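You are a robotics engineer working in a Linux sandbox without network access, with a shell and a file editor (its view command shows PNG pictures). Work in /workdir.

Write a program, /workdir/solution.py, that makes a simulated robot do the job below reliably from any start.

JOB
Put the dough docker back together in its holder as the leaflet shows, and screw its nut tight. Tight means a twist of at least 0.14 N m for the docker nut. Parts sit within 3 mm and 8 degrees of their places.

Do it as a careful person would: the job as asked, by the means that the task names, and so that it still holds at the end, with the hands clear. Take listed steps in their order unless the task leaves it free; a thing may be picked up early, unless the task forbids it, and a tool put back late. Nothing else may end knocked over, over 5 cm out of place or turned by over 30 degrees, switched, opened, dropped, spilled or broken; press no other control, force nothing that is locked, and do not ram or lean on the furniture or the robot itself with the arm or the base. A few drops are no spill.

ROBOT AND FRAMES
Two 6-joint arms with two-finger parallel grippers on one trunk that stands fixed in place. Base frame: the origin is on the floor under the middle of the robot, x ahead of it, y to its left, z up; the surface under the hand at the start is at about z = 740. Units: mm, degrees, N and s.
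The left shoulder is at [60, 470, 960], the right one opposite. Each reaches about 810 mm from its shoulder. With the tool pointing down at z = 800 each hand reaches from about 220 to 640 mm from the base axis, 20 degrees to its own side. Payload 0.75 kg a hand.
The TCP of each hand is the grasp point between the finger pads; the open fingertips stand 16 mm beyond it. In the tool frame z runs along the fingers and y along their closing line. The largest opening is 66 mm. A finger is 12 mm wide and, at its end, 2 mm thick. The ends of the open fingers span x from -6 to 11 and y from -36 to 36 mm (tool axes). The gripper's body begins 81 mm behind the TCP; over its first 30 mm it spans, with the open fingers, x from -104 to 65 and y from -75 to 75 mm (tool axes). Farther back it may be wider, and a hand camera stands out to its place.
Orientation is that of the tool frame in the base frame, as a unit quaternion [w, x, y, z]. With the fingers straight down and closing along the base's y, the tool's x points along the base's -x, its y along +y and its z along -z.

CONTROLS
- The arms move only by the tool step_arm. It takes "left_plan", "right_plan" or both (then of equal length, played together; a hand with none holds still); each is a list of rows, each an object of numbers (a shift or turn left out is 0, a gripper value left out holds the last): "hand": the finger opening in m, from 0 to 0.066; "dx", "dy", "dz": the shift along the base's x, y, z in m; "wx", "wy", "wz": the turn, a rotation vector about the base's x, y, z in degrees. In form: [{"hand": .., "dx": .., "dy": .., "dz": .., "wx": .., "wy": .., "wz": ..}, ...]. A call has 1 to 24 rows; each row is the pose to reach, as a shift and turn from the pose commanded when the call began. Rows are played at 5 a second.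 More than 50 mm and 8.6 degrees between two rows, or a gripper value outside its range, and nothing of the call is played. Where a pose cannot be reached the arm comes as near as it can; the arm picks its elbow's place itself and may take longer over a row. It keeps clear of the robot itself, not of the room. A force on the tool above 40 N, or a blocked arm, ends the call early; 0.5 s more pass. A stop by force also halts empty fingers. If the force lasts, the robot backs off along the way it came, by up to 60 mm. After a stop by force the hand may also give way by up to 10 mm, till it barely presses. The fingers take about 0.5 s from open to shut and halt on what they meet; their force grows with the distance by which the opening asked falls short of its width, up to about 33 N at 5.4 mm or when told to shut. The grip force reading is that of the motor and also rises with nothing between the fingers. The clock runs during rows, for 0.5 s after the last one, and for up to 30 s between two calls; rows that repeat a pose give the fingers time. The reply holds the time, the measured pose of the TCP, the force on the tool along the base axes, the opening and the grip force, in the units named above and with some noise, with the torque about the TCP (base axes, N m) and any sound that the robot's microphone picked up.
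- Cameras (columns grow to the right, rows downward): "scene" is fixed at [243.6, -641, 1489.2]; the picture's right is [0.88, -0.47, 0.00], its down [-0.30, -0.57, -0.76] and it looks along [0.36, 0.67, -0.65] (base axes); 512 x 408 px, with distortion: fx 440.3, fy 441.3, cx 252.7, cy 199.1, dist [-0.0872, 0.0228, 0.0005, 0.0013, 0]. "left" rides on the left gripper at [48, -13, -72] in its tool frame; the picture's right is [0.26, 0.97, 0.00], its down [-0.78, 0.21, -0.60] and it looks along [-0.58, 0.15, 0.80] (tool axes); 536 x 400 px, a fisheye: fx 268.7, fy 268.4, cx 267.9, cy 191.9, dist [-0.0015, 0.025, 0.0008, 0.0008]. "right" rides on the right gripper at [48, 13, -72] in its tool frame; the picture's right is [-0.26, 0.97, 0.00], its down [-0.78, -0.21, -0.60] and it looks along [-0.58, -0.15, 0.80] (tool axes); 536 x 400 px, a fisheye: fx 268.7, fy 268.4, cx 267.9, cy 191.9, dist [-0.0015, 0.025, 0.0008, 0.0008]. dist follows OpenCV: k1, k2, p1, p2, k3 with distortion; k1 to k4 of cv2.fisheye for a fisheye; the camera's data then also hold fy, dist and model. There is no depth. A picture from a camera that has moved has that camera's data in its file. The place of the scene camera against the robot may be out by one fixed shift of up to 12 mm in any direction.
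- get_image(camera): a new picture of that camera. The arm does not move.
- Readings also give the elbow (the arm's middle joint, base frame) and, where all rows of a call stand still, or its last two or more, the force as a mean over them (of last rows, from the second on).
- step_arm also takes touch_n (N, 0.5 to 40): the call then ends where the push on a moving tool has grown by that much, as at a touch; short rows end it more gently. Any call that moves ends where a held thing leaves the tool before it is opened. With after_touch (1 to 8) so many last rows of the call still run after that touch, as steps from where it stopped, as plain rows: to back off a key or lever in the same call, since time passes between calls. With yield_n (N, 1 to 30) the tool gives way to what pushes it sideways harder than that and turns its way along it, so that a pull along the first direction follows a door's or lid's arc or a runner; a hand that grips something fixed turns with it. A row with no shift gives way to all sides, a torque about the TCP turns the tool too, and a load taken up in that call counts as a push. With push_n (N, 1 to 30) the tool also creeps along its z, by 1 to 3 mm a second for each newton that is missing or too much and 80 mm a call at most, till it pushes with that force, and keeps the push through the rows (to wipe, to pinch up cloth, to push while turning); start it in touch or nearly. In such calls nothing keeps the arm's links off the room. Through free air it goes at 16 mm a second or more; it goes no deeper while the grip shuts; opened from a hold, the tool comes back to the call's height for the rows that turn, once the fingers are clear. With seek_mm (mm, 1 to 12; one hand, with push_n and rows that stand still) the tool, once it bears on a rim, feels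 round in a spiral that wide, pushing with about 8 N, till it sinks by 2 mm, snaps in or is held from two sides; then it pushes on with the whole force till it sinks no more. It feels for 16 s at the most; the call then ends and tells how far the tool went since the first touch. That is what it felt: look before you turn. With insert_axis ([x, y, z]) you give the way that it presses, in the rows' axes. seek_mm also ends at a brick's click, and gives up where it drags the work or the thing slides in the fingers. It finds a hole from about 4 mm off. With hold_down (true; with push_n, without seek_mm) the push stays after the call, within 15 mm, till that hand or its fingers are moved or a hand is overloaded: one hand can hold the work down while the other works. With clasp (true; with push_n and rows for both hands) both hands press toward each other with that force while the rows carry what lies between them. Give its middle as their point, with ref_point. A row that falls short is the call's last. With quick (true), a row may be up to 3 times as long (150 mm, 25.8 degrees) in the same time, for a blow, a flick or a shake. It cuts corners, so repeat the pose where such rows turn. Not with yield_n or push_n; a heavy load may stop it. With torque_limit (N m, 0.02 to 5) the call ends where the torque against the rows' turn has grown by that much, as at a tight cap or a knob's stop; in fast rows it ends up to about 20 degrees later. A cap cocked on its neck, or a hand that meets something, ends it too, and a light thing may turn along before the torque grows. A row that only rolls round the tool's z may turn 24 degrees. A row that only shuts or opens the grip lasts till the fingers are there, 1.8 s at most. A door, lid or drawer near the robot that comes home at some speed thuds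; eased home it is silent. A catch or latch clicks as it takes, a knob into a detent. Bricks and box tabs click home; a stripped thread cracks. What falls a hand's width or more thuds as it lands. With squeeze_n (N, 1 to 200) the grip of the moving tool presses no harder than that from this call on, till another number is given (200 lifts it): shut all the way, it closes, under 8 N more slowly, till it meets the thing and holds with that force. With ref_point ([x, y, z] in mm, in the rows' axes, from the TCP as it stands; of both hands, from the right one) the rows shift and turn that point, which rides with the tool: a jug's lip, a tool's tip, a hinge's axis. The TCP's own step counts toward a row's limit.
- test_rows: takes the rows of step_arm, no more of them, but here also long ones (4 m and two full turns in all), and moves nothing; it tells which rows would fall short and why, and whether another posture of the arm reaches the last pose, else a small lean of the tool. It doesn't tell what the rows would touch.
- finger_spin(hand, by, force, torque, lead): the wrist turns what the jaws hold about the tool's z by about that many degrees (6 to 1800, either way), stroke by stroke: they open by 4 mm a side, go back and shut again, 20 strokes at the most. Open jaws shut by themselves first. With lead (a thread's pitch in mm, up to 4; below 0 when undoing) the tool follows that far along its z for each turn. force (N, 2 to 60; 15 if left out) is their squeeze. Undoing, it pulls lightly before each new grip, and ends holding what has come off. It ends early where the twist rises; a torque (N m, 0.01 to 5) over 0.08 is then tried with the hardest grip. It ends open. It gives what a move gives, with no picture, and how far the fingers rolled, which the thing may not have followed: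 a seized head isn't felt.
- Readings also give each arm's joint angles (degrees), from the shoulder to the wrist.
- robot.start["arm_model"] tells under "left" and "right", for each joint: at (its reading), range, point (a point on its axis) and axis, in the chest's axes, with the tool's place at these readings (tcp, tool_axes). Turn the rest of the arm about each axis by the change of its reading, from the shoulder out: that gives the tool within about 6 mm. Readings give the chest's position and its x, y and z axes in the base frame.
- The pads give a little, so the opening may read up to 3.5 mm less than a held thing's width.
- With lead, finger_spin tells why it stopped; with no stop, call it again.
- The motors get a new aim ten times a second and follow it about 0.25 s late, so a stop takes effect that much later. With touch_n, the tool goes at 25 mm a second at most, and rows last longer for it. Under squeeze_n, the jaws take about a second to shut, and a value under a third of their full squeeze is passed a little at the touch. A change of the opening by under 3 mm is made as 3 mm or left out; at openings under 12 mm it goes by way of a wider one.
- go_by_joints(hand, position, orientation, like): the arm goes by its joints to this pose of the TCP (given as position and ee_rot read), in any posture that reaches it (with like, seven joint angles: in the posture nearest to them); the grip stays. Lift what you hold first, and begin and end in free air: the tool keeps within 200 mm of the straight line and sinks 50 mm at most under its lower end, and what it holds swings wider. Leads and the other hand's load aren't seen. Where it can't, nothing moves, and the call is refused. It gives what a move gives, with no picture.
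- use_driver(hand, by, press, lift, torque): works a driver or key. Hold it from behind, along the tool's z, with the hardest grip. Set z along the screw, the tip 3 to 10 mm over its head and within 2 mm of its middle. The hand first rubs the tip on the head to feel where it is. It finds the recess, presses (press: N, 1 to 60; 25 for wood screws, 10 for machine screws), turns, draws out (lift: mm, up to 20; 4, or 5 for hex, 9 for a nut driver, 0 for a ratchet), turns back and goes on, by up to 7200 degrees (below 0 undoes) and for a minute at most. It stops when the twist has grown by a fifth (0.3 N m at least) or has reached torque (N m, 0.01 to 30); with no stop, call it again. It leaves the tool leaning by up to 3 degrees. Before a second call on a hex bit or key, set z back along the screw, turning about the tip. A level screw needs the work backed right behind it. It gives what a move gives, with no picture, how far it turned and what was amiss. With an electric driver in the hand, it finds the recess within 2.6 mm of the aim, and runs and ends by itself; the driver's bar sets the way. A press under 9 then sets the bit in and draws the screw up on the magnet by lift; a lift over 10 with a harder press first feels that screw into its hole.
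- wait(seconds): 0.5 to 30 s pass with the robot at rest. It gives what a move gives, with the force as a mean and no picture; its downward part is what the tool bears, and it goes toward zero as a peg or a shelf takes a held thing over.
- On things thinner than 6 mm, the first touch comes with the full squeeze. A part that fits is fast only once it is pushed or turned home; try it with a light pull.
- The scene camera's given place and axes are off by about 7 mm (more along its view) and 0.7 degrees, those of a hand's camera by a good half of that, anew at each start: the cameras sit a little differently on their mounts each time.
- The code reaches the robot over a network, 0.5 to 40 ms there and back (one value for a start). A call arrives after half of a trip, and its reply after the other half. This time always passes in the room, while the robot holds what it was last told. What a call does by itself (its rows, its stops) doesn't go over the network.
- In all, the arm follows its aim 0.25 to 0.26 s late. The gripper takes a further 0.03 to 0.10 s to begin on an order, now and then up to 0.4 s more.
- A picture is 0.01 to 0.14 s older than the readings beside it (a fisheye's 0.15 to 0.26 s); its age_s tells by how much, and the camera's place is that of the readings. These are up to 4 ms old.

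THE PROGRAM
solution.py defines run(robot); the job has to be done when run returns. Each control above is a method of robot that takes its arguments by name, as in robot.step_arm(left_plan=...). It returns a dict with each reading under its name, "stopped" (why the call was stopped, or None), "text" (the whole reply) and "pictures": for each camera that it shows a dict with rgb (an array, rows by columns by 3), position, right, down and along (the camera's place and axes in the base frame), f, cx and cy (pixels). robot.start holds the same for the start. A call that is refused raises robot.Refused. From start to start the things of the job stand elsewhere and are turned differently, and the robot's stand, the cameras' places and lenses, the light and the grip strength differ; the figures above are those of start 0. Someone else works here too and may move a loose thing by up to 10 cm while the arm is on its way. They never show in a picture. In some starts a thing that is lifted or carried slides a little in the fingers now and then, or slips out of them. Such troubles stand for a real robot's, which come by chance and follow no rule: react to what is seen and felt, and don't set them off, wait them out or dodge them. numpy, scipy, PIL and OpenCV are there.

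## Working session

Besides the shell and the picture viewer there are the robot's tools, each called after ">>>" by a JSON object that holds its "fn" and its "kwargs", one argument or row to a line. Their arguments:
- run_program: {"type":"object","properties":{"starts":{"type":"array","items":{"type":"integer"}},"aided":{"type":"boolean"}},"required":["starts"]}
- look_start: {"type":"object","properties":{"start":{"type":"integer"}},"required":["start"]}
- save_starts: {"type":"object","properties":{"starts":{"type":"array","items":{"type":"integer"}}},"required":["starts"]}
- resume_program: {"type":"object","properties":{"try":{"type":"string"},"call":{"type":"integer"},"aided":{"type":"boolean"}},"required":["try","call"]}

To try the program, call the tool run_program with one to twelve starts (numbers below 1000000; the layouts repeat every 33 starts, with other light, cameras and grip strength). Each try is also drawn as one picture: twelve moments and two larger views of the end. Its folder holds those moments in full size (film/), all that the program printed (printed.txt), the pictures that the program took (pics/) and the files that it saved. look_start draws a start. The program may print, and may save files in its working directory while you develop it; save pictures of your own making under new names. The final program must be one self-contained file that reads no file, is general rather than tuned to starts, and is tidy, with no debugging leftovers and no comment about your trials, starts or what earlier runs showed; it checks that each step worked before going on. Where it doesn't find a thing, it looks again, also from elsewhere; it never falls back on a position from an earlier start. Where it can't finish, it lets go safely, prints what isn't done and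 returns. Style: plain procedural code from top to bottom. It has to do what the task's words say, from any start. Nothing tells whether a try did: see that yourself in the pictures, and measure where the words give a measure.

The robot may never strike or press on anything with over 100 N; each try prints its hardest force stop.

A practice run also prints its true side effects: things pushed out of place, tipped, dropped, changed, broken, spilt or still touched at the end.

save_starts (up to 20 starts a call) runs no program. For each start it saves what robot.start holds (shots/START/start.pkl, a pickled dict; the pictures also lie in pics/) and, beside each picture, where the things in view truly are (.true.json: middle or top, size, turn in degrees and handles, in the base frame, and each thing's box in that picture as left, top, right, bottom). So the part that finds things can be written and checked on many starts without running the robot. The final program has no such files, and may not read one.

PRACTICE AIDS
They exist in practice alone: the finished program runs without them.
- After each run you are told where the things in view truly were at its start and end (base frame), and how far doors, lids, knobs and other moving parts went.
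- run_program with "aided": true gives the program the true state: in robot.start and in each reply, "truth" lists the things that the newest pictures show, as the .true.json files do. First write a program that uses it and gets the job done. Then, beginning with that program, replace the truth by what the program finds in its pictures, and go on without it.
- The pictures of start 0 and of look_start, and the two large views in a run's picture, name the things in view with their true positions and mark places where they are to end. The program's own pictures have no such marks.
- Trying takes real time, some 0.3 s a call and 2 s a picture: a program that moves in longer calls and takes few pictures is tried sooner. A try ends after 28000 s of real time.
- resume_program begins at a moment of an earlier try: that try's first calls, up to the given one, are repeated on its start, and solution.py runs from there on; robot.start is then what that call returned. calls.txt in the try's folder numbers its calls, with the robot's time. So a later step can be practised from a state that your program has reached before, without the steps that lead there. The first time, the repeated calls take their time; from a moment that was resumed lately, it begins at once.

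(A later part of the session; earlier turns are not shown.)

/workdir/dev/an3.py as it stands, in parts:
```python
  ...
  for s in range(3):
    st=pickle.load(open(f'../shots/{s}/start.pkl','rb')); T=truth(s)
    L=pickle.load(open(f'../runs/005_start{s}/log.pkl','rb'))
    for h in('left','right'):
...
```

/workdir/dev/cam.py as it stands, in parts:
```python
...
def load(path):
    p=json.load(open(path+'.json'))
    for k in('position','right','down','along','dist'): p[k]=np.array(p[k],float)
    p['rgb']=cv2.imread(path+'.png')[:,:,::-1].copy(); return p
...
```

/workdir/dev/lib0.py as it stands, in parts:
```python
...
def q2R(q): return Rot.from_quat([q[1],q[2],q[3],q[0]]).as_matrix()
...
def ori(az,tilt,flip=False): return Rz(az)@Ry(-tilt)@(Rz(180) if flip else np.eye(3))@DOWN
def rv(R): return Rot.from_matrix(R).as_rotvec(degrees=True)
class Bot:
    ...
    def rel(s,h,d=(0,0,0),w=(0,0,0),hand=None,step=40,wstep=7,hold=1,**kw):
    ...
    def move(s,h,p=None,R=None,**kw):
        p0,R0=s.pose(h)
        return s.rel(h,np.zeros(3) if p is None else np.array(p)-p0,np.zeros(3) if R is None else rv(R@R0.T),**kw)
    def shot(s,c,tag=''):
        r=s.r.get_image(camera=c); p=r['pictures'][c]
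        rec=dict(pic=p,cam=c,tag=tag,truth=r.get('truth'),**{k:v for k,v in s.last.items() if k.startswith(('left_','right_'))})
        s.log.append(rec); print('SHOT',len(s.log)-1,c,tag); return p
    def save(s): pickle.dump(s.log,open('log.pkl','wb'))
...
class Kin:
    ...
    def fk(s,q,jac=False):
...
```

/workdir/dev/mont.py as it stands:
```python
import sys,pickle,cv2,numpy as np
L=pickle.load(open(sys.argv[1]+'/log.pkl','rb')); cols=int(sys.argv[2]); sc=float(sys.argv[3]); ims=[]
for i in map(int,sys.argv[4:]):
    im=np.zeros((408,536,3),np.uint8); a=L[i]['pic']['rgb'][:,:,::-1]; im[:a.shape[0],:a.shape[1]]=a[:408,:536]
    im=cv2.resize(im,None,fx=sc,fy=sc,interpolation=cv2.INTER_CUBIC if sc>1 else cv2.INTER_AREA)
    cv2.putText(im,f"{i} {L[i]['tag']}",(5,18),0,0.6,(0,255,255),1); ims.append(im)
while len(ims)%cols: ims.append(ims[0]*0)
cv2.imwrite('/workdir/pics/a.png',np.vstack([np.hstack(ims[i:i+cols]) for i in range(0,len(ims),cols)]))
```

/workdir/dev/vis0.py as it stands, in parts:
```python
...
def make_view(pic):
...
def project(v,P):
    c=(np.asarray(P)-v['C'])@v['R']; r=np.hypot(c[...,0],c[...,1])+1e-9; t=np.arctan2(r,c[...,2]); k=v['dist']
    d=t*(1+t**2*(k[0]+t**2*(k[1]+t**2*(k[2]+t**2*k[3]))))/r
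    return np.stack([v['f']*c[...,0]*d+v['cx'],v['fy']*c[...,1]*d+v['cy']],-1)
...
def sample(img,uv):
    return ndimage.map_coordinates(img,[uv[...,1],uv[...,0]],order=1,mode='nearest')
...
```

```bash
cd /workdir; cat > dev/e3.py <<'EOF'
def run(robot):
    b=Bot(robot)
    try:
        b.move('right',[380,-420,900],ori(0,0)); b.move('right',[380,-420,900],ori(-60,-30))
        b.move('left',[380,480,900],ori(0,0)); b.move('left',[380,480,900],ori(60,-30))
        for g in(66,50,36,22,10,0,66):
            for h in('left','right'):
                b.rel(h,hand=g,hold=4); b.shot(h,f'g{g}')
        b.move('left',[380,300,1000],ori(0,0))
        b.move('left',[400,120,900],ori(0,0))
        b.move('right',[350,-300,1000],ori(60,30))
        b.move('right',[380,-110,980],ori(90,54)); b.shot('right','side')
        b.rel('left',w=[0,0,-45]); b.shot('right','side')
        b.rel('left',w=[0,0,-45]); b.shot('right','side')
        b.rel('left',hand=30,hold=4); b.shot('right','side')
        b.rel('left',w=[0,0,-85]); b.shot('right','side')
    finally:
        b.save()
    print('\n'*300+'.'*1500)
EOF
cat dev/lib0.py dev/e3.py > solution.py
```

```text
(no output)
```

>>> {"fn": "run_program", "kwargs": {
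  "starts": [0]
}}

```text
start 0: the program ran to its end; ended at 55 s after 45 calls; force stops 0; side effects: none; picture: runs/006_start0/film.png
truly, at the start (base frame, mm): pin wheel middle [366.0, 165.0, 747.0], turned -92.0 degrees; docker spacer middle [481.0, -79.0, 746.0], turned -116.0 degrees; pin wheel middle [455.0, 217.0, 747.0], turned -82.0 degrees; docker spacer middle [428.0, -136.0, 746.0], turned -67.0 degrees; pin wheel middle [549.0, 232.0, 747.0], turned -68.0 degrees; docker spacer middle [490.0, -133.0, 746.0], turned -85.0 degrees; pin wheel middle [645.0, 244.0, 747.0], turned -49.0 degrees; docker spacer middle [416.0, -190.0, 746.0], turned -70.0 degrees; pin wheel middle [679.0, 387.0, 747.0], turned -16.0 degrees; end collar middle [635.0, -178.0, 744.0], turned -83.0 degrees; docker nut middle [518.0, -279.0, 749.0], turned -98.0 degrees; docker frame middle [570.0, -18.0, 836.0], turned -90.0 degrees
truly, at the end (base frame, mm): pin wheel middle [366.0, 165.0, 747.0], turned -92.0 degrees; docker spacer middle [481.0, -79.0, 746.0], turned -116.0 degrees; pin wheel middle [455.0, 217.0, 747.0], turned -82.0 degrees; docker spacer middle [428.0, -136.0, 746.0], turned -67.0 degrees; pin wheel middle [549.0, 232.0, 747.0], turned -68.0 degrees; docker spacer middle [490.0, -133.0, 746.0], turned -85.0 degrees; pin wheel middle [645.0, 244.0, 747.0], turned -49.0 degrees; docker spacer middle [416.0, -190.0, 746.0], turned -70.0 degrees; pin wheel middle [679.0, 387.0, 747.0], turned -16.0 degrees; end collar middle [635.0, -178.0, 744.0], turned -83.0 degrees; docker nut middle [518.0, -279.0, 749.0], turned -98.0 degrees; docker frame middle [570.0, -18.0, 836.0], turned -90.0 degrees
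[401.1, 119.9, 904.5] q [45.6, 29.3, 0.0, 77.8, 0.5, 72.0, 0.1] F [0.4, 0.1, 0.3] T [-0.03, -0.07, 0.01] gap 66.0 0.0  
SHOT 15 right side
rel [0. 0. 0.] [  0.   0. -45.] left t 50.0 [400.7, 121.4, 905.8] q [44.9, 29.6, 0.0, 77.1, 1.8, 73.3, -45.6] F [-2.9, 3.4, -0.1] T [-0.05, -0.12, -0.03] gap 66.0 0.1  
SHOT 16 right side
rel [0. 0. 0.] [0. 0. 0.] left t 51.7 [400.7, 121.1, 905.9] q [44.9, 29.6, 0.0, 77.0, 1.9, 73.3, -46.1] F [-2.43, 2.27, -0.11] T [-0.01, -0.01, 0.0] gap 30.0 0.0  
SHOT 17 right side
rel [0. 0. 0.] [  0.   0. -85.] left t 55.1 [401.2, 122.0, 906.6] q [45.2, 31.6, 0.0, 73.5, 1.0, 77.8, -130.1] F [-3.9, 2.3, -1.1] T [-0.07, -0.05, -0.01] gap 30.0 0.1  
SHOT 18 right side












































































































































































































































































































.........................................................................................................................................................................................................................................................................................................................................................................................................................................................................................................................................................................................................................................................................................................................................................................................................................................................................................................................................................................................................................................................................................................................................................................................................................................................................................................................................................................................................................................................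...................................................................................................
```

```bash
cd /workdir/runs/006_start0; python3 /workdir/dev/mont.py . 3 1 0 4 10 14 15 16 17 18 1
```

```text
(no output)
```

View /workdir/pics/a.png

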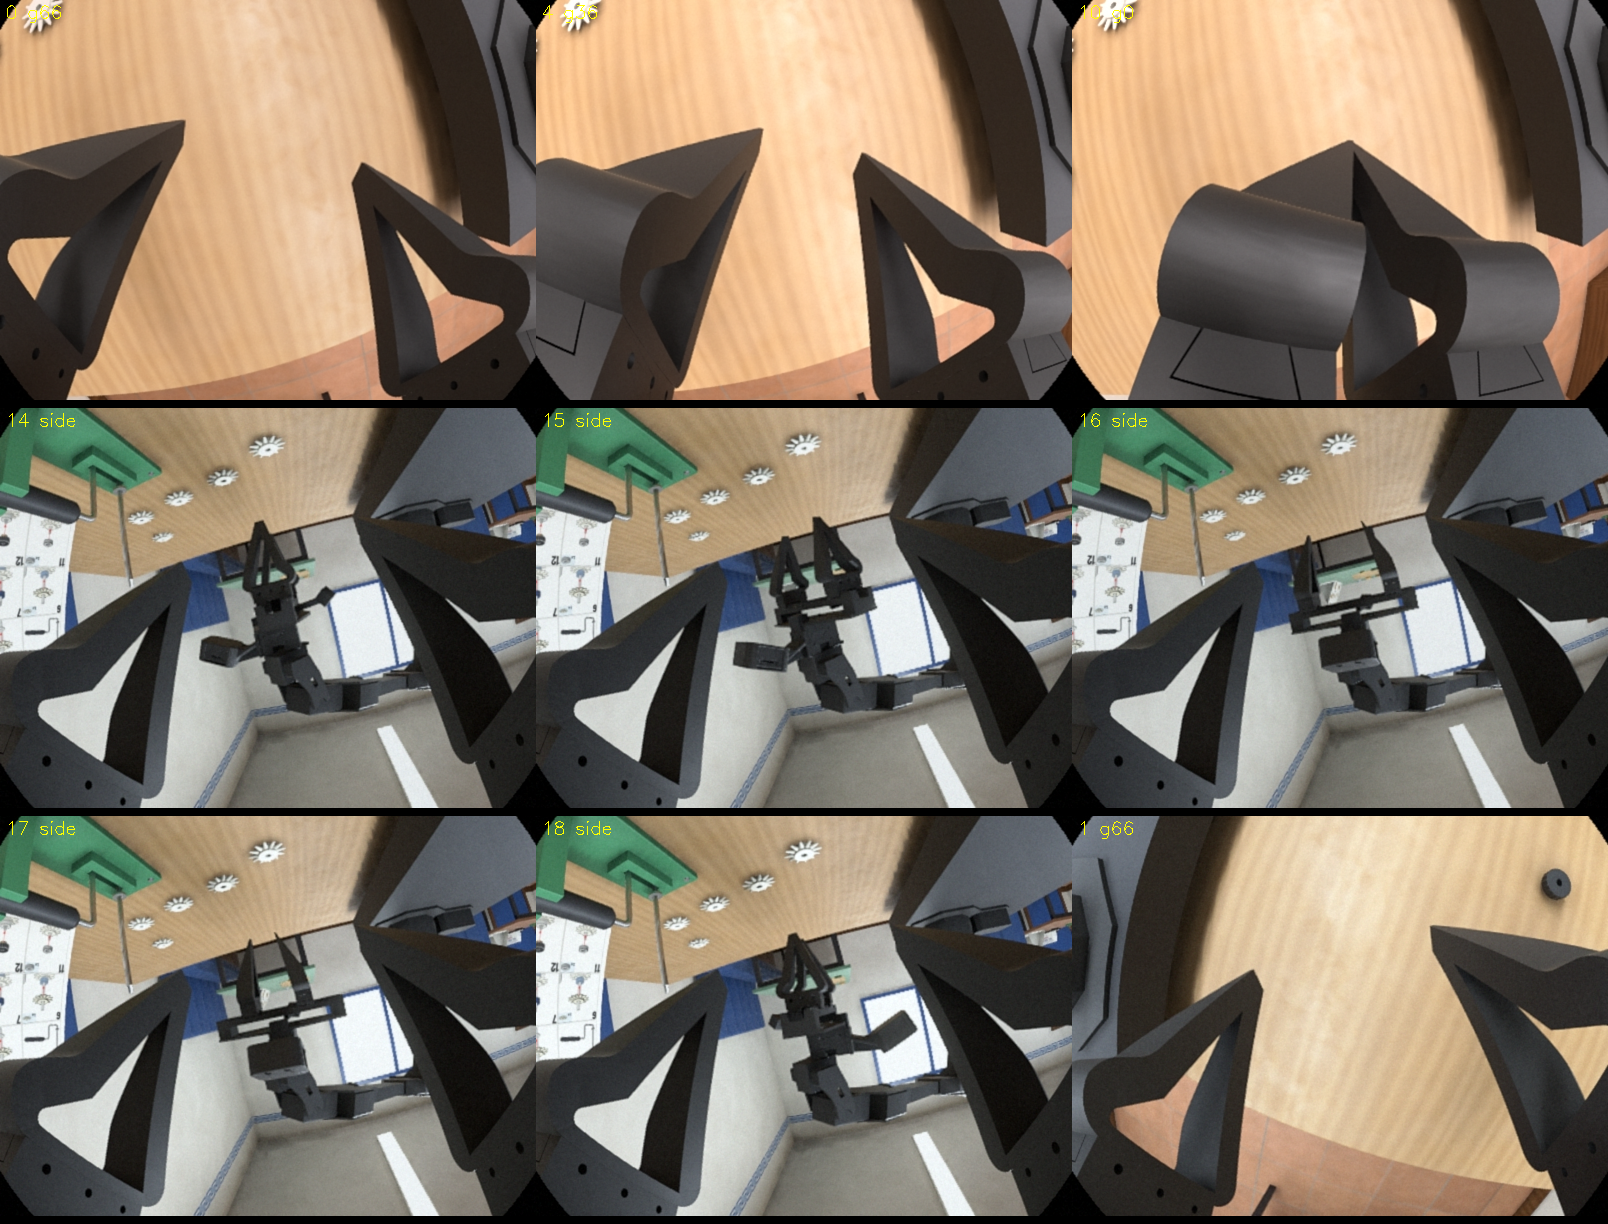

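```bash
cd /workdir/dev; cat > an5.py <<'EOF'
import pickle
from lib0 import *
from vis0 import *
L=pickle.load(open('../runs/006_start0/log.pkl','rb'))
def toolview(rec,off,rot):
    h=rec['cam']; v=make_view(rec['pic']); p,R=np.array(rec[h+'_position']),q2R(rec[h+'_ee_rot'])
    return dict(v,C=R.T@(v['C']-p)+off,R=Rot.from_rotvec(rot,degrees=True).as_matrix()@R.T@v['R'])
if __name__=='__main__':
    ims=[]
    for i,sg in((0,-1),(0,1),(4,1)):
        v=toolview(L[i],[-2.3,-1.9,-1],[-.2,.6,0]); g=L[i]['left_finger_gap']; print(v['C'],g)
        z,x=np.mgrid[-70:25:0.125,-30:35:0.125]; P=np.stack([x,0*x+sg*g/2,z],-1); uv=project(v,P).astype(np.float32)
        im=cv2.remap(v['rgb'][...,::-1].copy(),uv[...,0],uv[...,1],cv2.INTER_CUBIC); im=(255*(im/255.)**.6).astype(np.uint8)
        for k in range(-70,25,10): im[int((k+70)*8),::4]=(0,255,0) if k else (0,0,255)
        for k in range(-30,35,10): im[::4,int((k+30)*8)]=(0,255,0) if k else (0,0,255)
        ims.append(im)
    cv2.imwrite('../pics/a.png',np.hstack(ims))
EOF
python3 an5.py
```

```text
[ 45.78 -14.85 -73.78] 66.0
[ 45.78 -14.85 -73.78] 66.0
[ 45.82 -15.14 -73.94] 36.0
```

View /workdir/pics/a.png

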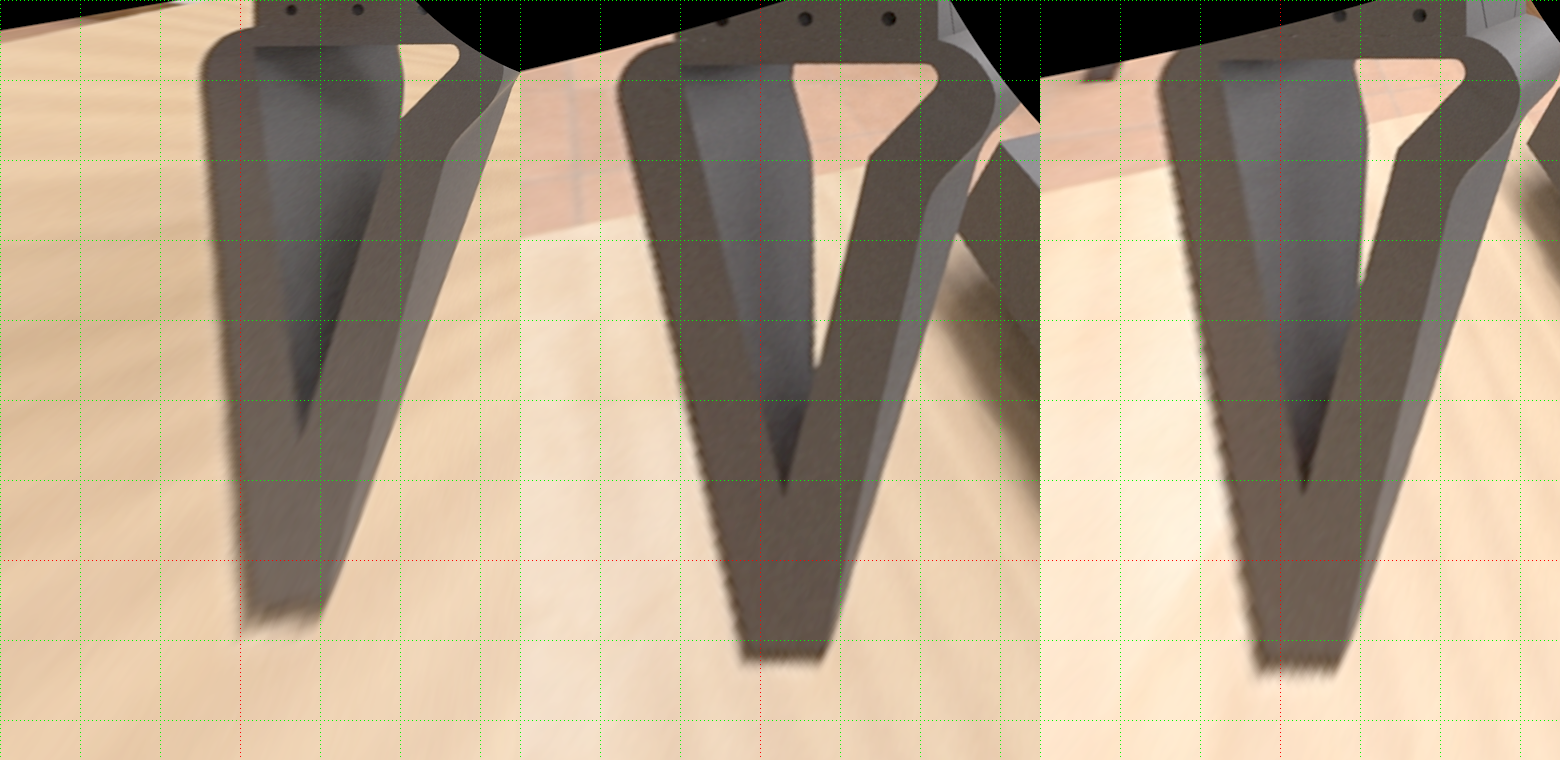

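```bash
cd /workdir/dev; cat > an6.py <<'EOF'
import pickle
from lib0 import *
from vis0 import *
from an5 import toolview
from scipy.optimize import least_squares
def segs(m,g):
    xa,xb,zt,e,k1,k3,t0,t1,e1=m; out=[]
    for s in(-1,1):
        y=g/2+e
        for a,b,n,t in(((xa,y,zt),(xa-k1*50,y+e1,zt-50),(-1,0,0),np.linspace(.06,.9,14)),((xa,y,zt),(xb,y,zt),(0,0,1),np.linspace(.25,.75,5)),((xb,y+t0,zt),(xb+k3*30,y+t1,zt-30),(0,1,0),np.linspace(.1,.9,10))):
            a,b,n=(np.array(k)*[1,s,1] for k in(a,b,n))
            for u in t: out.append((a+u*(b-a),(b-a)/np.linalg.norm(b-a),n))
    return [np.array(k,float) for k in zip(*out)]
def measure(v,m,g,reach):
    P,Tn,N=segs(m,g); uv=project(v,P); t=project(v,P+.1*Tn)-uv; n=np.c_[t[:,1],-t[:,0]]; n/=np.linalg.norm(n,axis=1)[:,None]
    n*=np.sign(((project(v,P+.1*N)-uv)*n).sum(1))[:,None]
    s=np.arange(-reach,reach+.01,.2); pts=uv[:,None]+s[None,:,None]*n[:,None]
    I=np.exp(v['light']); a,b=sample(I,pts+n[:,None]),sample(I,pts-n[:,None]); gr=(a-b)*(b<0.75)
    k=gr.argmax(1); w=(gr.max(1)>0.2)&(k>0)&(k<len(s)-1)
    return uv+n*s[k][:,None],n,w
recs=[]
for s in range(16):
    st=pickle.load(open(f'../shots/{s}/start.pkl','rb'))
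    for c in('left','right'): recs.append(((s,c),dict(st,cam=c,pic=st['pictures'][c])))
for r in pickle.load(open('../runs/006_start0/log.pkl','rb'))[:8]: recs.append(((0,r['cam']),r))
for s in range(3):
    L=pickle.load(open(f'../runs/005_start{s}/log.pkl','rb'))
    for i in(3,8,12,13,17): recs.append(((s,L[i]['cam']),L[i]))
keys=sorted({k for k,r in recs}); V=[(keys.index(k),toolview(r,np.zeros(3),np.zeros(3)),r[k[1]+'_finger_gap']) for k,r in recs]
for k,v,g in V: v['C']=np.array([48,np.sign(v['C'][1])*12.9,-72.4]) if False else v['C']
print(np.mean([abs(v['C']) for k,v,g in V],0),np.std([abs(v['C']) for k,v,g in V],0))
m=np.array([-3,7.5,15,.5,.21,.28,1.5,9,0]); X=np.zeros((len(keys),6))
def vw(v,x): return dict(v,C=v['C']+x[:3],R=Rot.from_rotvec(x[3:],degrees=True).as_matrix()@v['R'])
for it,reach in enumerate((22,14,6,3,3)):
    M=[measure(vw(v,X[k]),m,g,reach) for k,v,g in V]
    def res(p):
        mm=p[:9] if it>0 else m; XX=p[9:].reshape(-1,6)
        r=[(((project(vw(v,XX[k]),segs(mm,g)[0])-e)*n).sum(1))*w for (k,v,g),(e,n,w) in zip(V,M)]
        return np.r_[np.concatenate(r),(XX/[2.5,2.5,2.5,.3,.3,.3]).ravel()*.5,(p[:9]-m)*.01]
    sp=np.zeros((len(V)*58+X.size+9,9+X.size)); sp[:,:9]=1
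    for i,(k,v,g) in enumerate(V): sp[i*58:i*58+58,9+6*k:15+6*k]=1
    sp[len(V)*58:len(V)*58+X.size,9:]=np.eye(X.size)
    o=least_squares(res,np.r_[m,X.ravel()],loss='cauchy',f_scale=max(.5,reach/6),jac_sparsity=sp,max_nfev=25,x_scale='jac'); m=o.x[:9] if it>0 else m; X=o.x[9:].reshape(-1,6)
    r=o.fun[:len(V)*58]; print(reach,m.round(3).tolist(),'med',np.median(abs(r[r!=0])),np.mean(r!=0))
print(X.mean(0),X.std(0)); print(np.c_[[k[0] for k in keys],X][:8])
print(np.array([np.median(c[c!=0]) for c in r.reshape(-1,58)[[k for k,(kk,v,g) in enumerate(V) if v['C'][1]<0]].T]))
EOF
python3 an6.py
```

```text
[48.25 12.77 72.13] [0.45 0.36 0.65]
22 [-3.0, 7.5, 15.0, 0.5, 0.21, 0.28, 1.5, 9.0, 0.0] med 0.9435443815433266 0.9768025078369906
14 [-2.942, 7.136, 15.523, 0.064, 0.268, 0.253, 1.207, 10.314, 2.94] med 0.38508703310242426 0.9852664576802508
6 [-2.958, 7.151, 15.627, 0.086, 0.275, 0.25, 1.138, 10.209, 3.105] med 0.3341449121998624 0.983385579937304
3 [-2.958, 7.161, 15.646, 0.104, 0.28, 0.249, 1.093, 10.168, 3.189] med 0.31144851693410613 0.9736677115987461
3 [-2.977, 7.161, 15.674, 0.114, 0.283, 0.248, 1.037, 10.178, 3.277] med 0.29436002033293773 0.9714733542319749
[-0.18 -0.06 -1.89 -0.01 -0.27 -0.01] [2.29 1.3  3.91 0.62 0.67 0.39]
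[[ 0.   -2.39  0.38  3.44  0.54 -0.39  0.23]
 [ 0.   -3.49 -1.21  1.29  0.11 -1.09  0.72]
 [ 1.   -1.12 -0.8  -5.35  0.79 -1.22 -0.07]
 [ 1.   -1.6  -1.21 -1.85 -0.24 -1.01  0.63]
 [ 2.   -0.99  1.84  3.27 -0.67 -0.49 -0.16]
 [ 2.    0.11 -0.59 -4.27  0.14 -0.19 -0.37]
 [ 3.   -1.49  1.76  2.1  -0.12 -0.6  -0.56]
 [ 3.    0.49 -2.75 -4.56  0.79 -0.06  0.62]]
[-0.18 -0.18 -0.09 -0.2  -0.14 -0.17 -0.02 -0.04 -0.02  0.11  0.13  0.1  -0.04 -0.08  0.11  0.19  0.03  0.22  0.19 -0.02  0.19  0.13 -0.03 -0.01  0.05 -0.   -0.22 -0.06 -0.2   0.2   0.15  0.17  0.02
 -0.    0.03 -0.01 -0.   -0.02 -0.17 -0.18 -0.17 -0.21 -0.19 -0.02 -0.04  0.   -0.03  0.   -0.06 -0.01 -0.02 -0.16 -0.02  0.02  0.01  0.01  0.03  0.16]
```

```bash
cd /workdir/dev; python3 - <<'EOF'
import pickle
from lib0 import *
from an5 import toolview
for s in range(3):
    st=pickle.load(open(f'../shots/{s}/start.pkl','rb'))
    L=pickle.load(open(f'../runs/005_start{s}/log.pkl','rb'))
    for h in('left','right'):
        K=Kin(st,h)
        V=[toolview(r,0,[0,0,0]) for r in L if r['cam']==h]
        C=np.array([v['C'] for v in V]); W=np.array([rv(v['R']@V[0]['R'].T) for v in V])
        E=np.array([np.r_[K.fk(np.array(r[h+'_joint angles'])[J])[0]-r[h+'_position'],rv(K.fk(np.array(r[h+'_joint angles'])[J])[1]@q2R(r[h+'_ee_rot']).T)] for r in L if r['cam']==h])
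        print(s,h,C.mean(0),C.std(0),W.std(0),'fk',E.mean(0),E.std(0))
print(V[0]['R'])
EOF
```

```text
0 left [ 48.72 -13.07 -72.59] [0.24 0.21 0.18] [0.05 0.06 0.03] fk [-0.12  0.16 -0.03 -0.01  0.02  0.02] [0.26 0.25 0.35 0.06 0.06 0.06]
0 right [ 48.76  12.38 -71.69] [0.23 0.12 0.17] [0.03 0.04 0.04] fk [-0.08 -0.08  0.06  0.   -0.02 -0.01] [0.31 0.27 0.27 0.05 0.06 0.05]
1 left [ 48.55 -12.6  -72.52] [0.33 0.21 0.17] [0.07 0.06 0.03] fk [ 0.01 -0.09  0.    0.01  0.   -0.02] [0.2  0.26 0.31 0.06 0.08 0.06]
1 right [ 48.93  12.8  -71.77] [0.23 0.24 0.13] [0.06 0.05 0.05] fk [ 0.05 -0.17 -0.01 -0.02 -0.04  0.03] [0.18 0.16 0.22 0.06 0.05 0.05]
2 left [ 48.41 -13.17 -72.8 ] [0.19 0.25 0.14] [0.06 0.05 0.05] fk [ 0.06 -0.11 -0.08  0.01  0.01 -0.03] [0.28 0.28 0.38 0.05 0.06 0.08]
2 right [ 48.33  12.47 -71.29] [0.41 0.15 0.09] [0.04 0.04 0.05] fk [-0.1  -0.06  0.06  0.01 -0.01  0.  ] [0.17 0.15 0.24 0.05 0.07 0.05]
[[-0.26 -0.78 -0.58]
 [ 0.97 -0.21 -0.15]
 [ 0.   -0.6   0.8 ]]
```

```bash
cd /workdir/dev; python3 - <<'EOF'
src=open('an6.py').read()
open('fing.py','w').write(src[:src.index('recs=[]')])
EOF
cat > an7.py <<'EOF'
from fing import *
OUT=pickle.load(open('obs.pkl','rb'))
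sets=[]
for (s,h),(st,T,obs) in OUT.items():
    K=Kin(st,h); D=[]
    L=pickle.load(open(f'../runs/005_start{s}/log.pkl','rb'))
    for i,rec,v,F in obs:
        if not F: continue
        p,R=np.array(rec[h+'_position']),q2R(rec[h+'_ee_rot']); q=np.array(rec[h+'_joint angles'])[J]
        D.append((v,np.array([T[f[0]][1] for f in F]),np.array([f[1] for f in F]),K.fk(q,True)[2],R.T@(v['C']-p),R.T@v['R'],p,R))
    recs=[L[i] for i in(3,8,12,13,17) if L[i]['cam']==h]
    if s==0: recs+=[r for r in pickle.load(open('../runs/006_start0/log.pkl','rb'))[:8] if r['cam']==h]
    C0=np.mean([d[4] for d in D],0); R0=Rot.from_matrix([d[5] for d in D]).mean().as_matrix()
    sets.append((s,h,D,[(dict(make_view(r['pic']),C=C0,R=R0),r[h+'_finger_gap']) for r in recs]))
m=np.array([-2.977, 7.161, 15.674, 0.114, 0.283, 0.248, 1.037, 10.178, 3.277]); X=np.zeros((6,12))
def vw(v,x): return dict(v,C=v['C']+x[6:9],R=Rot.from_rotvec(x[9:],degrees=True).as_matrix()@v['R'])
def pose(x,d):
    v,P,uv,Jm,c,Rc,p,R=d; e=Jm@x[:6]; Rt=Rot.from_rotvec(e[3:],degrees=True).as_matrix()@R
    return dict(v,C=p+e[:3]+Rt@(c+x[6:9]),R=Rt@Rot.from_rotvec(x[9:12],degrees=True).as_matrix()@Rc)
for it,reach in enumerate((22,12,5,3)):
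    M=[[measure(vw(v,x),m,g,reach) for v,g in S[3]] for S,x in zip(sets,X)]
    def res(p,split=False):
        mm=p[:9] if it>0 else m; XX=p[9:].reshape(-1,12); a=[];b=[]
        for S,x,MM in zip(sets,XX,M):
            a+=[(((project(vw(v,x),segs(mm,g)[0])-e)*n).sum(1))*w for (v,g),(e,n,w) in zip(S[3],MM)]
            b+=[(project(pose(x,d),d[1])-d[2]).ravel() for d in S[2]]
        if split: return np.concatenate(a),np.concatenate(b)
        return np.r_[np.concatenate(a),np.concatenate(b),(XX/([1,1,1,2,2,2]+[2.5]*3+[.3]*3)).ravel()*.7,(p[:9]-m)*.01]
    o=least_squares(res,np.r_[m,X.ravel()],loss='cauchy',f_scale=max(.7,reach/6),max_nfev=8,x_scale='jac'); m=o.x[:9] if it>0 else m; X=o.x[9:].reshape(-1,12)
    a,b=res(o.x,True); print(m.round(3).tolist(),np.median(abs(a)),np.median(abs(b)))
print(X)
EOF
time python3 an7.py
```

```text
[-2.977, 7.161, 15.674, 0.114, 0.283, 0.248, 1.037, 10.178, 3.277] 2.760570760301974 2.9533776865711374
[-2.622, 7.519, 15.301, 0.416, 0.282, 0.25, 2.018, 11.104, 3.501] 0.34419982108539204 0.8824834128036798
[-2.517, 7.514, 15.294, 0.435, 0.295, 0.248, 2.124, 11.789, 3.684] 0.22402462059457406 0.7041184163307292
[-1.365, 8.571, 14.648, -0.034, 0.362, 0.196, 1.79, 15.13, 5.021] 0.1510554398226731 0.3940395967845731
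[[-0.48 -0.55  0.97  1.3  -1.18 -0.53 -2.43 -0.52  2.08 -0.09  0.52  0.33]
 [ 0.52  0.4  -0.59 -1.38  0.8   2.89 -5.12 -1.4  -0.65  0.24  0.58  0.26]
 [ 0.17  0.06 -0.33 -0.04  0.51  2.06 -1.5  -3.28 -6.04 -0.51 -0.16 -0.5 ]
 [-0.14 -1.09  1.82  1.39 -2.67  1.39 -1.59 -1.36 -3.17 -0.18 -0.17  0.5 ]
 [-0.89  0.27 -0.5   2.05  1.61 -1.62  0.21  2.15  2.6  -0.59 -0.36  0.07]
 [-0.42 -0.01  0.01  1.05 -0.02  0.85  0.55  0.14 -4.78  0.52  0.04 -0.34]]
real	0m21.481s
user	0m23.756s
sys	0m0.212s
```

```bash
cd /workdir; ls; ls dev runs shots; cat dev/lib0.py
```

```text
dev
pics
runs
shots
solution.py
start0
dev:
an1.py
an2.py
an3.py
an4.py
an5.py
an6.py
an7.py
cam.py
e1.py
e2.py
e3.py
fing.py
kin.py
lib0.py
mont.py
obs.pkl
vis0.py

runs:
002_start1
003_start0
004_start0
005_start0
005_start1
005_start2
006_start0

shots:
0
1
10
11
12
13
14
15
2
3
4
5
6
7
8
9
import numpy as np, cv2, pickle
from scipy.spatial.transform import Rotation as Rot
np.set_printoptions(precision=2,suppress=True,linewidth=200)
def q2R(q): return Rot.from_quat([q[1],q[2],q[3],q[0]]).as_matrix()
DOWN=np.diag([-1.,1,-1])
def Rz(a): return Rot.from_euler('z',a,degrees=True).as_matrix()
def Ry(a): return Rot.from_euler('y',a,degrees=True).as_matrix()
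def ori(az,tilt,flip=False): return Rz(az)@Ry(-tilt)@(Rz(180) if flip else np.eye(3))@DOWN
def rv(R): return Rot.from_matrix(R).as_rotvec(degrees=True)
class Bot:
    def __init__(s,robot):
        s.r=robot; s.last=robot.start; s.log=[]; s.n=0
    def pose(s,h): return np.array(s.last[h+'_position']),q2R(s.last[h+'_ee_rot'])
    def take(s,r,h,tag=''):
        if h+'_position' in r: s.last=r
        extra=[l for l in r['text'].split('\n') if not l.startswith(('left_','right_','chest','time','left joints','right joints'))]
        print(tag,h,'t',r.get('time'),r.get(h+'_position'),'q',r.get(h+'_joint angles'),'F',r.get(h+'_mean force',r.get(h+'_wrist_force')),'T',r.get(h+'_wrist_torque'),'gap',r.get(h+'_finger_gap'),r.get(h+'_gripper_force'),r['stopped'] or '',extra or '')
        return r
    def rel(s,h,d=(0,0,0),w=(0,0,0),hand=None,step=40,wstep=7,hold=1,**kw):
        d=np.array(d,float);w=np.array(w,float)
        n=int(max(np.ceil(np.linalg.norm(d)/step),np.ceil(np.linalg.norm(w)/wstep),1))
        if n+hold>24:
            s.rel(h,d/2,w/2,hand,step,wstep,0,**kw); return s.rel(h,d/2,w/2,hand,step,wstep,hold,**kw)
        rows=[]
        for i in list(range(1,n+1))+[n]*hold:
            f=i/n
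            r=dict(dx=d[0]*f/1000,dy=d[1]*f/1000,dz=d[2]*f/1000,wx=w[0]*f,wy=w[1]*f,wz=w[2]*f)
            if hand is not None: r['hand']=hand/1000
            rows.append(r)
        return s.take(s.r.step_arm(**{h+'_plan':rows},**kw),h,f'rel {d} {w}')
    def move(s,h,p=None,R=None,**kw):
        p0,R0=s.pose(h)
        return s.rel(h,np.zeros(3) if p is None else np.array(p)-p0,np.zeros(3) if R is None else rv(R@R0.T),**kw)
    def shot(s,c,tag=''):
        r=s.r.get_image(camera=c); p=r['pictures'][c]
        rec=dict(pic=p,cam=c,tag=tag,truth=r.get('truth'),**{k:v for k,v in s.last.items() if k.startswith(('left_','right_'))})
        s.log.append(rec); print('SHOT',len(s.log)-1,c,tag); return p
    def save(s): pickle.dump(s.log,open('log.pkl','wb'))
import numpy as np
from scipy.spatial.transform import Rotation as Rot
J=[0,1,3,4,5,6]
class Kin:
    def __init__(s,start,h):
        m=start['arm_model'][h]; c=np.array(start['chest position'])
        s.P=np.array(m['point'])[J]+c; s.A=np.array(m['axis'])[J]; s.A/=np.linalg.norm(s.A,axis=1)[:,None]
        s.q0=np.array(m['at'])[J]; s.p0=np.array(m['tcp'])+c
        s.R0=Rot.from_matrix(np.array(m['tool_axes']).T).as_matrix(); s.rng=np.array(m['range'])[J]
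    def fk(s,q,jac=False):
        R=np.eye(3);t=np.zeros(3);ax=[];pt=[]
        for a,p,d in zip(s.A,s.P,q-s.q0):
            ax.append(R@a);pt.append(R@p+t)
            Q=Rot.from_rotvec(a*np.radians(d)).as_matrix()
            t=t+R@(p-Q@p);R=R@Q
        p=R@s.p0+t;R=R@s.R0
        if not jac: return p,R
        Jm=np.array([np.r_[np.radians(np.cross(a,p-o)),a] for a,o in zip(ax,pt)]).T
        return p,R,Jm
    def ik(s,p,R,q):
        q=np.array(q,float)
        for _ in range(60):
            pp,RR,Jm=s.fk(q,True)
            e=np.r_[p-pp,Rot.from_matrix(R@RR.T).as_rotvec(degrees=True)]
            if np.abs(e).max()<1e-3: break
            d=np.linalg.solve(Jm.T@Jm+1e-4*np.eye(6),Jm.T@e); q+=d*min(1,15/np.abs(d).max())
        return q
```

```bash
cd /workdir; cat dev/vis0.py; cat dev/fing.py
```

```text
import numpy as np, cv2
from scipy import ndimage
TABLE=740.
SIZE={'wheel':(15.0,14.0,4.5),'spacer':(11.0,12.0,4.5),'collar':(12.5,9.0,4.5),'nut':(14.0,18.0,3.3)}
def make_view(pic):
    v=dict(pic); v['R']=np.column_stack([pic['right'],pic['down'],pic['along']]); v['C']=np.array(pic['position'],float)
    u,_,vt=np.linalg.svd(v['R']); v['R']=u@vt
    v['K']=np.array([[pic['f'],0,pic['cx']],[0,pic['fy'],pic['cy']],[0,0,1]])
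    lg=np.log(cv2.GaussianBlur(pic['rgb'].astype(np.float32),(0,0),0.7)+8)
    blue,green=lg[...,2]-lg[...,0],lg[...,1]-lg[...,0]
    wood=(blue<-0.27)&(lg[...,1]>np.log(70))&(green<0)
    v['blue']=blue-np.median(blue[wood]); v['green']=green-np.median(green[wood]); v['light']=lg[...,1]-np.median(lg[...,1][wood])
    return v
def project(v,P):
    c=(np.asarray(P)-v['C'])@v['R']; r=np.hypot(c[...,0],c[...,1])+1e-9; t=np.arctan2(r,c[...,2]); k=v['dist']
    d=t*(1+t**2*(k[0]+t**2*(k[1]+t**2*(k[2]+t**2*k[3]))))/r
    return np.stack([v['f']*c[...,0]*d+v['cx'],v['fy']*c[...,1]*d+v['cy']],-1)
def rays(v,uv):
    uv=np.asarray(uv,float); x,y=(uv[...,0]-v['cx'])/v['f'],(uv[...,1]-v['cy'])/v['fy']; d=np.hypot(x,y)+1e-9; t=d.copy(); k=v['dist']
    for _ in range(8): t=d/(1+t**2*(k[0]+t**2*(k[1]+t**2*(k[2]+t**2*k[3]))))
    return np.stack([x/d*np.sin(t),y/d*np.sin(t),np.cos(t)],-1)@v['R'].T
def on_level(v,uv,z):
    d=rays(v,uv); return v['C']+d*((z-v['C'][2])/np.minimum(d[...,2],-1e-3))[...,None]
def sample(img,uv):
    return ndimage.map_coordinates(img,[uv[...,1],uv[...,0]],order=1,mode='nearest')
def find_parts(v):
    mask=((v['blue']>0.2)).astype(np.uint8)
    n,lab,st,cen=cv2.connectedComponentsWithStats(mask); out=[]
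    H,W=mask.shape
    for i in range(1,n):
        x,y,w,h,a=st[i]
        if a<25 or a>20000 or x<2 or y<2 or x+w>W-2 or y+h>H-2: continue
        ys,xs=np.nonzero(lab[y:y+h,x:x+w]==i); ys+=y; xs+=x
        d=rays(v,np.c_[xs,ys]); m=d.mean(0); m/=np.linalg.norm(m)
        if m[2]>-0.25: continue
        dist=(TABLE+8-v['C'][2])/m[2]
        side=np.cross(m,[0,0,1.]) if m[2]>-0.999 else np.array([1.,0,0]); side/=np.linalg.norm(side); up=np.cross(side,m)
        a_,b_=d@side*dist,d@up*dist; wid,tall=np.ptp(a_),np.ptp(b_)
        bl,gr,li=(np.median(v[k][ys,xs]) for k in('blue','green','light'))
        if gr-bl>0.15: continue
        if bl>0.8: kind,D='spacer',22
        elif li<-0.65: kind,D='nut',28
        elif wid>38: kind,D='wheel',55
        else: kind,D='collar',25
        if not 0.7<wid/D<1.35 or tall>1.4*D: continue
        r,hh,_=SIZE[kind]; z=TABLE+(hh if kind=='collar' else hh*0.6 if kind=='wheel' else hh/2)
        P=v['C']+m*(z-v['C'][2])/m[2]; P[2]=TABLE+hh
        out.append((kind,P,(bl,gr,li,wid,tall)))
    return out
def fit_part(v,kind,P,free=False,rad=None):
    r,h,bore=rad or SIZE[kind]; P=np.array(P,float)
    a=np.linspace(0,2*np.pi,48,endpoint=False); ring=np.c_[np.cos(a),np.sin(a),0*a]
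    for reach in(3.0,2.0,1.2,0.8,0.8):
        to=v['C']-P; near=ring[:,:2]@to[:2]>r
        outer=ring*r
        if kind in('spacer','nut'): outer=outer-np.outer(near,[0,0,h])
        off=np.vstack([outer,ring[::2]*bore]); nrm=np.vstack([ring,ring[::2]]); hole=np.arange(len(off))>=len(ring)
        uv=project(v,P+off); tan=project(v,P+off+np.cross([0,0,0.1],nrm))-uv; n=np.c_[tan[:,1],-tan[:,0]]; n/=np.linalg.norm(n,axis=1)[:,None]
        n*=np.sign(((project(v,P+off+0.1*nrm)-uv)*n).sum(1))[:,None]
        px=max(1.5,reach*v['f']/np.linalg.norm(to)); s=np.arange(-px,px+.01,0.25)
        pts=uv[:,None]+s[None,:,None]*n[:,None]
        gl=np.exp(sample(v['light'],pts+n[:,None]*.7))-np.exp(sample(v['light'],pts-n[:,None]*.7)); gb=sample(v['blue'],pts+n[:,None]*.7)-sample(v['blue'],pts-n[:,None]*.7)
        g={'wheel':-gl,'spacer':-gb,'collar':-gb,'nut':gl}[kind]
        g=np.where(hole[:,None],gl,g)
        k=g.argmax(1); best=g.max(1); w=np.clip(best,0,None)*(k>0)*(k<len(s)-1)
        for grp in(hole,~hole): w[grp]=np.minimum(w[grp]/(np.percentile(w[grp],70)+1e-6),1)
        Jm=np.stack([((project(v,P+off+e*.1)-uv)*n).sum(1)*10 for e in np.eye(3)[:3 if free else 2]],1)
        e=s[k]; d=np.zeros(Jm.shape[1])
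        for _ in range(4):
            ww=w/(1+((e-Jm@d)/max(0.7,px/4))**2)
            d=np.linalg.solve(Jm.T@(Jm*ww[:,None])+1e-3*np.eye(len(d)),Jm.T@(ww*e))
        P[:len(d)]+=d
    res=e-Jm@d
    return P,dict(uv=uv+n*e[:,None],w=w,q=(w*(abs(res)<1)).mean(),ro=np.median(res[~hole])*np.linalg.norm(to)/v['f'],rh=np.median(res[hole])*np.linalg.norm(to)/v['f'])
import pickle
from lib0 import *
from vis0 import *
from an5 import toolview
from scipy.optimize import least_squares
def segs(m,g):
    xa,xb,zt,e,k1,k3,t0,t1,e1=m; out=[]
    for s in(-1,1):
        y=g/2+e
        for a,b,n,t in(((xa,y,zt),(xa-k1*50,y+e1,zt-50),(-1,0,0),np.linspace(.06,.9,14)),((xa,y,zt),(xb,y,zt),(0,0,1),np.linspace(.25,.75,5)),((xb,y+t0,zt),(xb+k3*30,y+t1,zt-30),(0,1,0),np.linspace(.1,.9,10))):
            a,b,n=(np.array(k)*[1,s,1] for k in(a,b,n))
            for u in t: out.append((a+u*(b-a),(b-a)/np.linalg.norm(b-a),n))
    return [np.array(k,float) for k in zip(*out)]
def measure(v,m,g,reach):
    P,Tn,N=segs(m,g); uv=project(v,P); t=project(v,P+.1*Tn)-uv; n=np.c_[t[:,1],-t[:,0]]; n/=np.linalg.norm(n,axis=1)[:,None]
    n*=np.sign(((project(v,P+.1*N)-uv)*n).sum(1))[:,None]
    s=np.arange(-reach,reach+.01,.2); pts=uv[:,None]+s[None,:,None]*n[:,None]
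    I=np.exp(v['light']); a,b=sample(I,pts+n[:,None]),sample(I,pts-n[:,None]); gr=(a-b)*(b<0.75)
    k=gr.argmax(1); w=(gr.max(1)>0.2)&(k>0)&(k<len(s)-1)
    return uv+n*s[k][:,None],n,w
```

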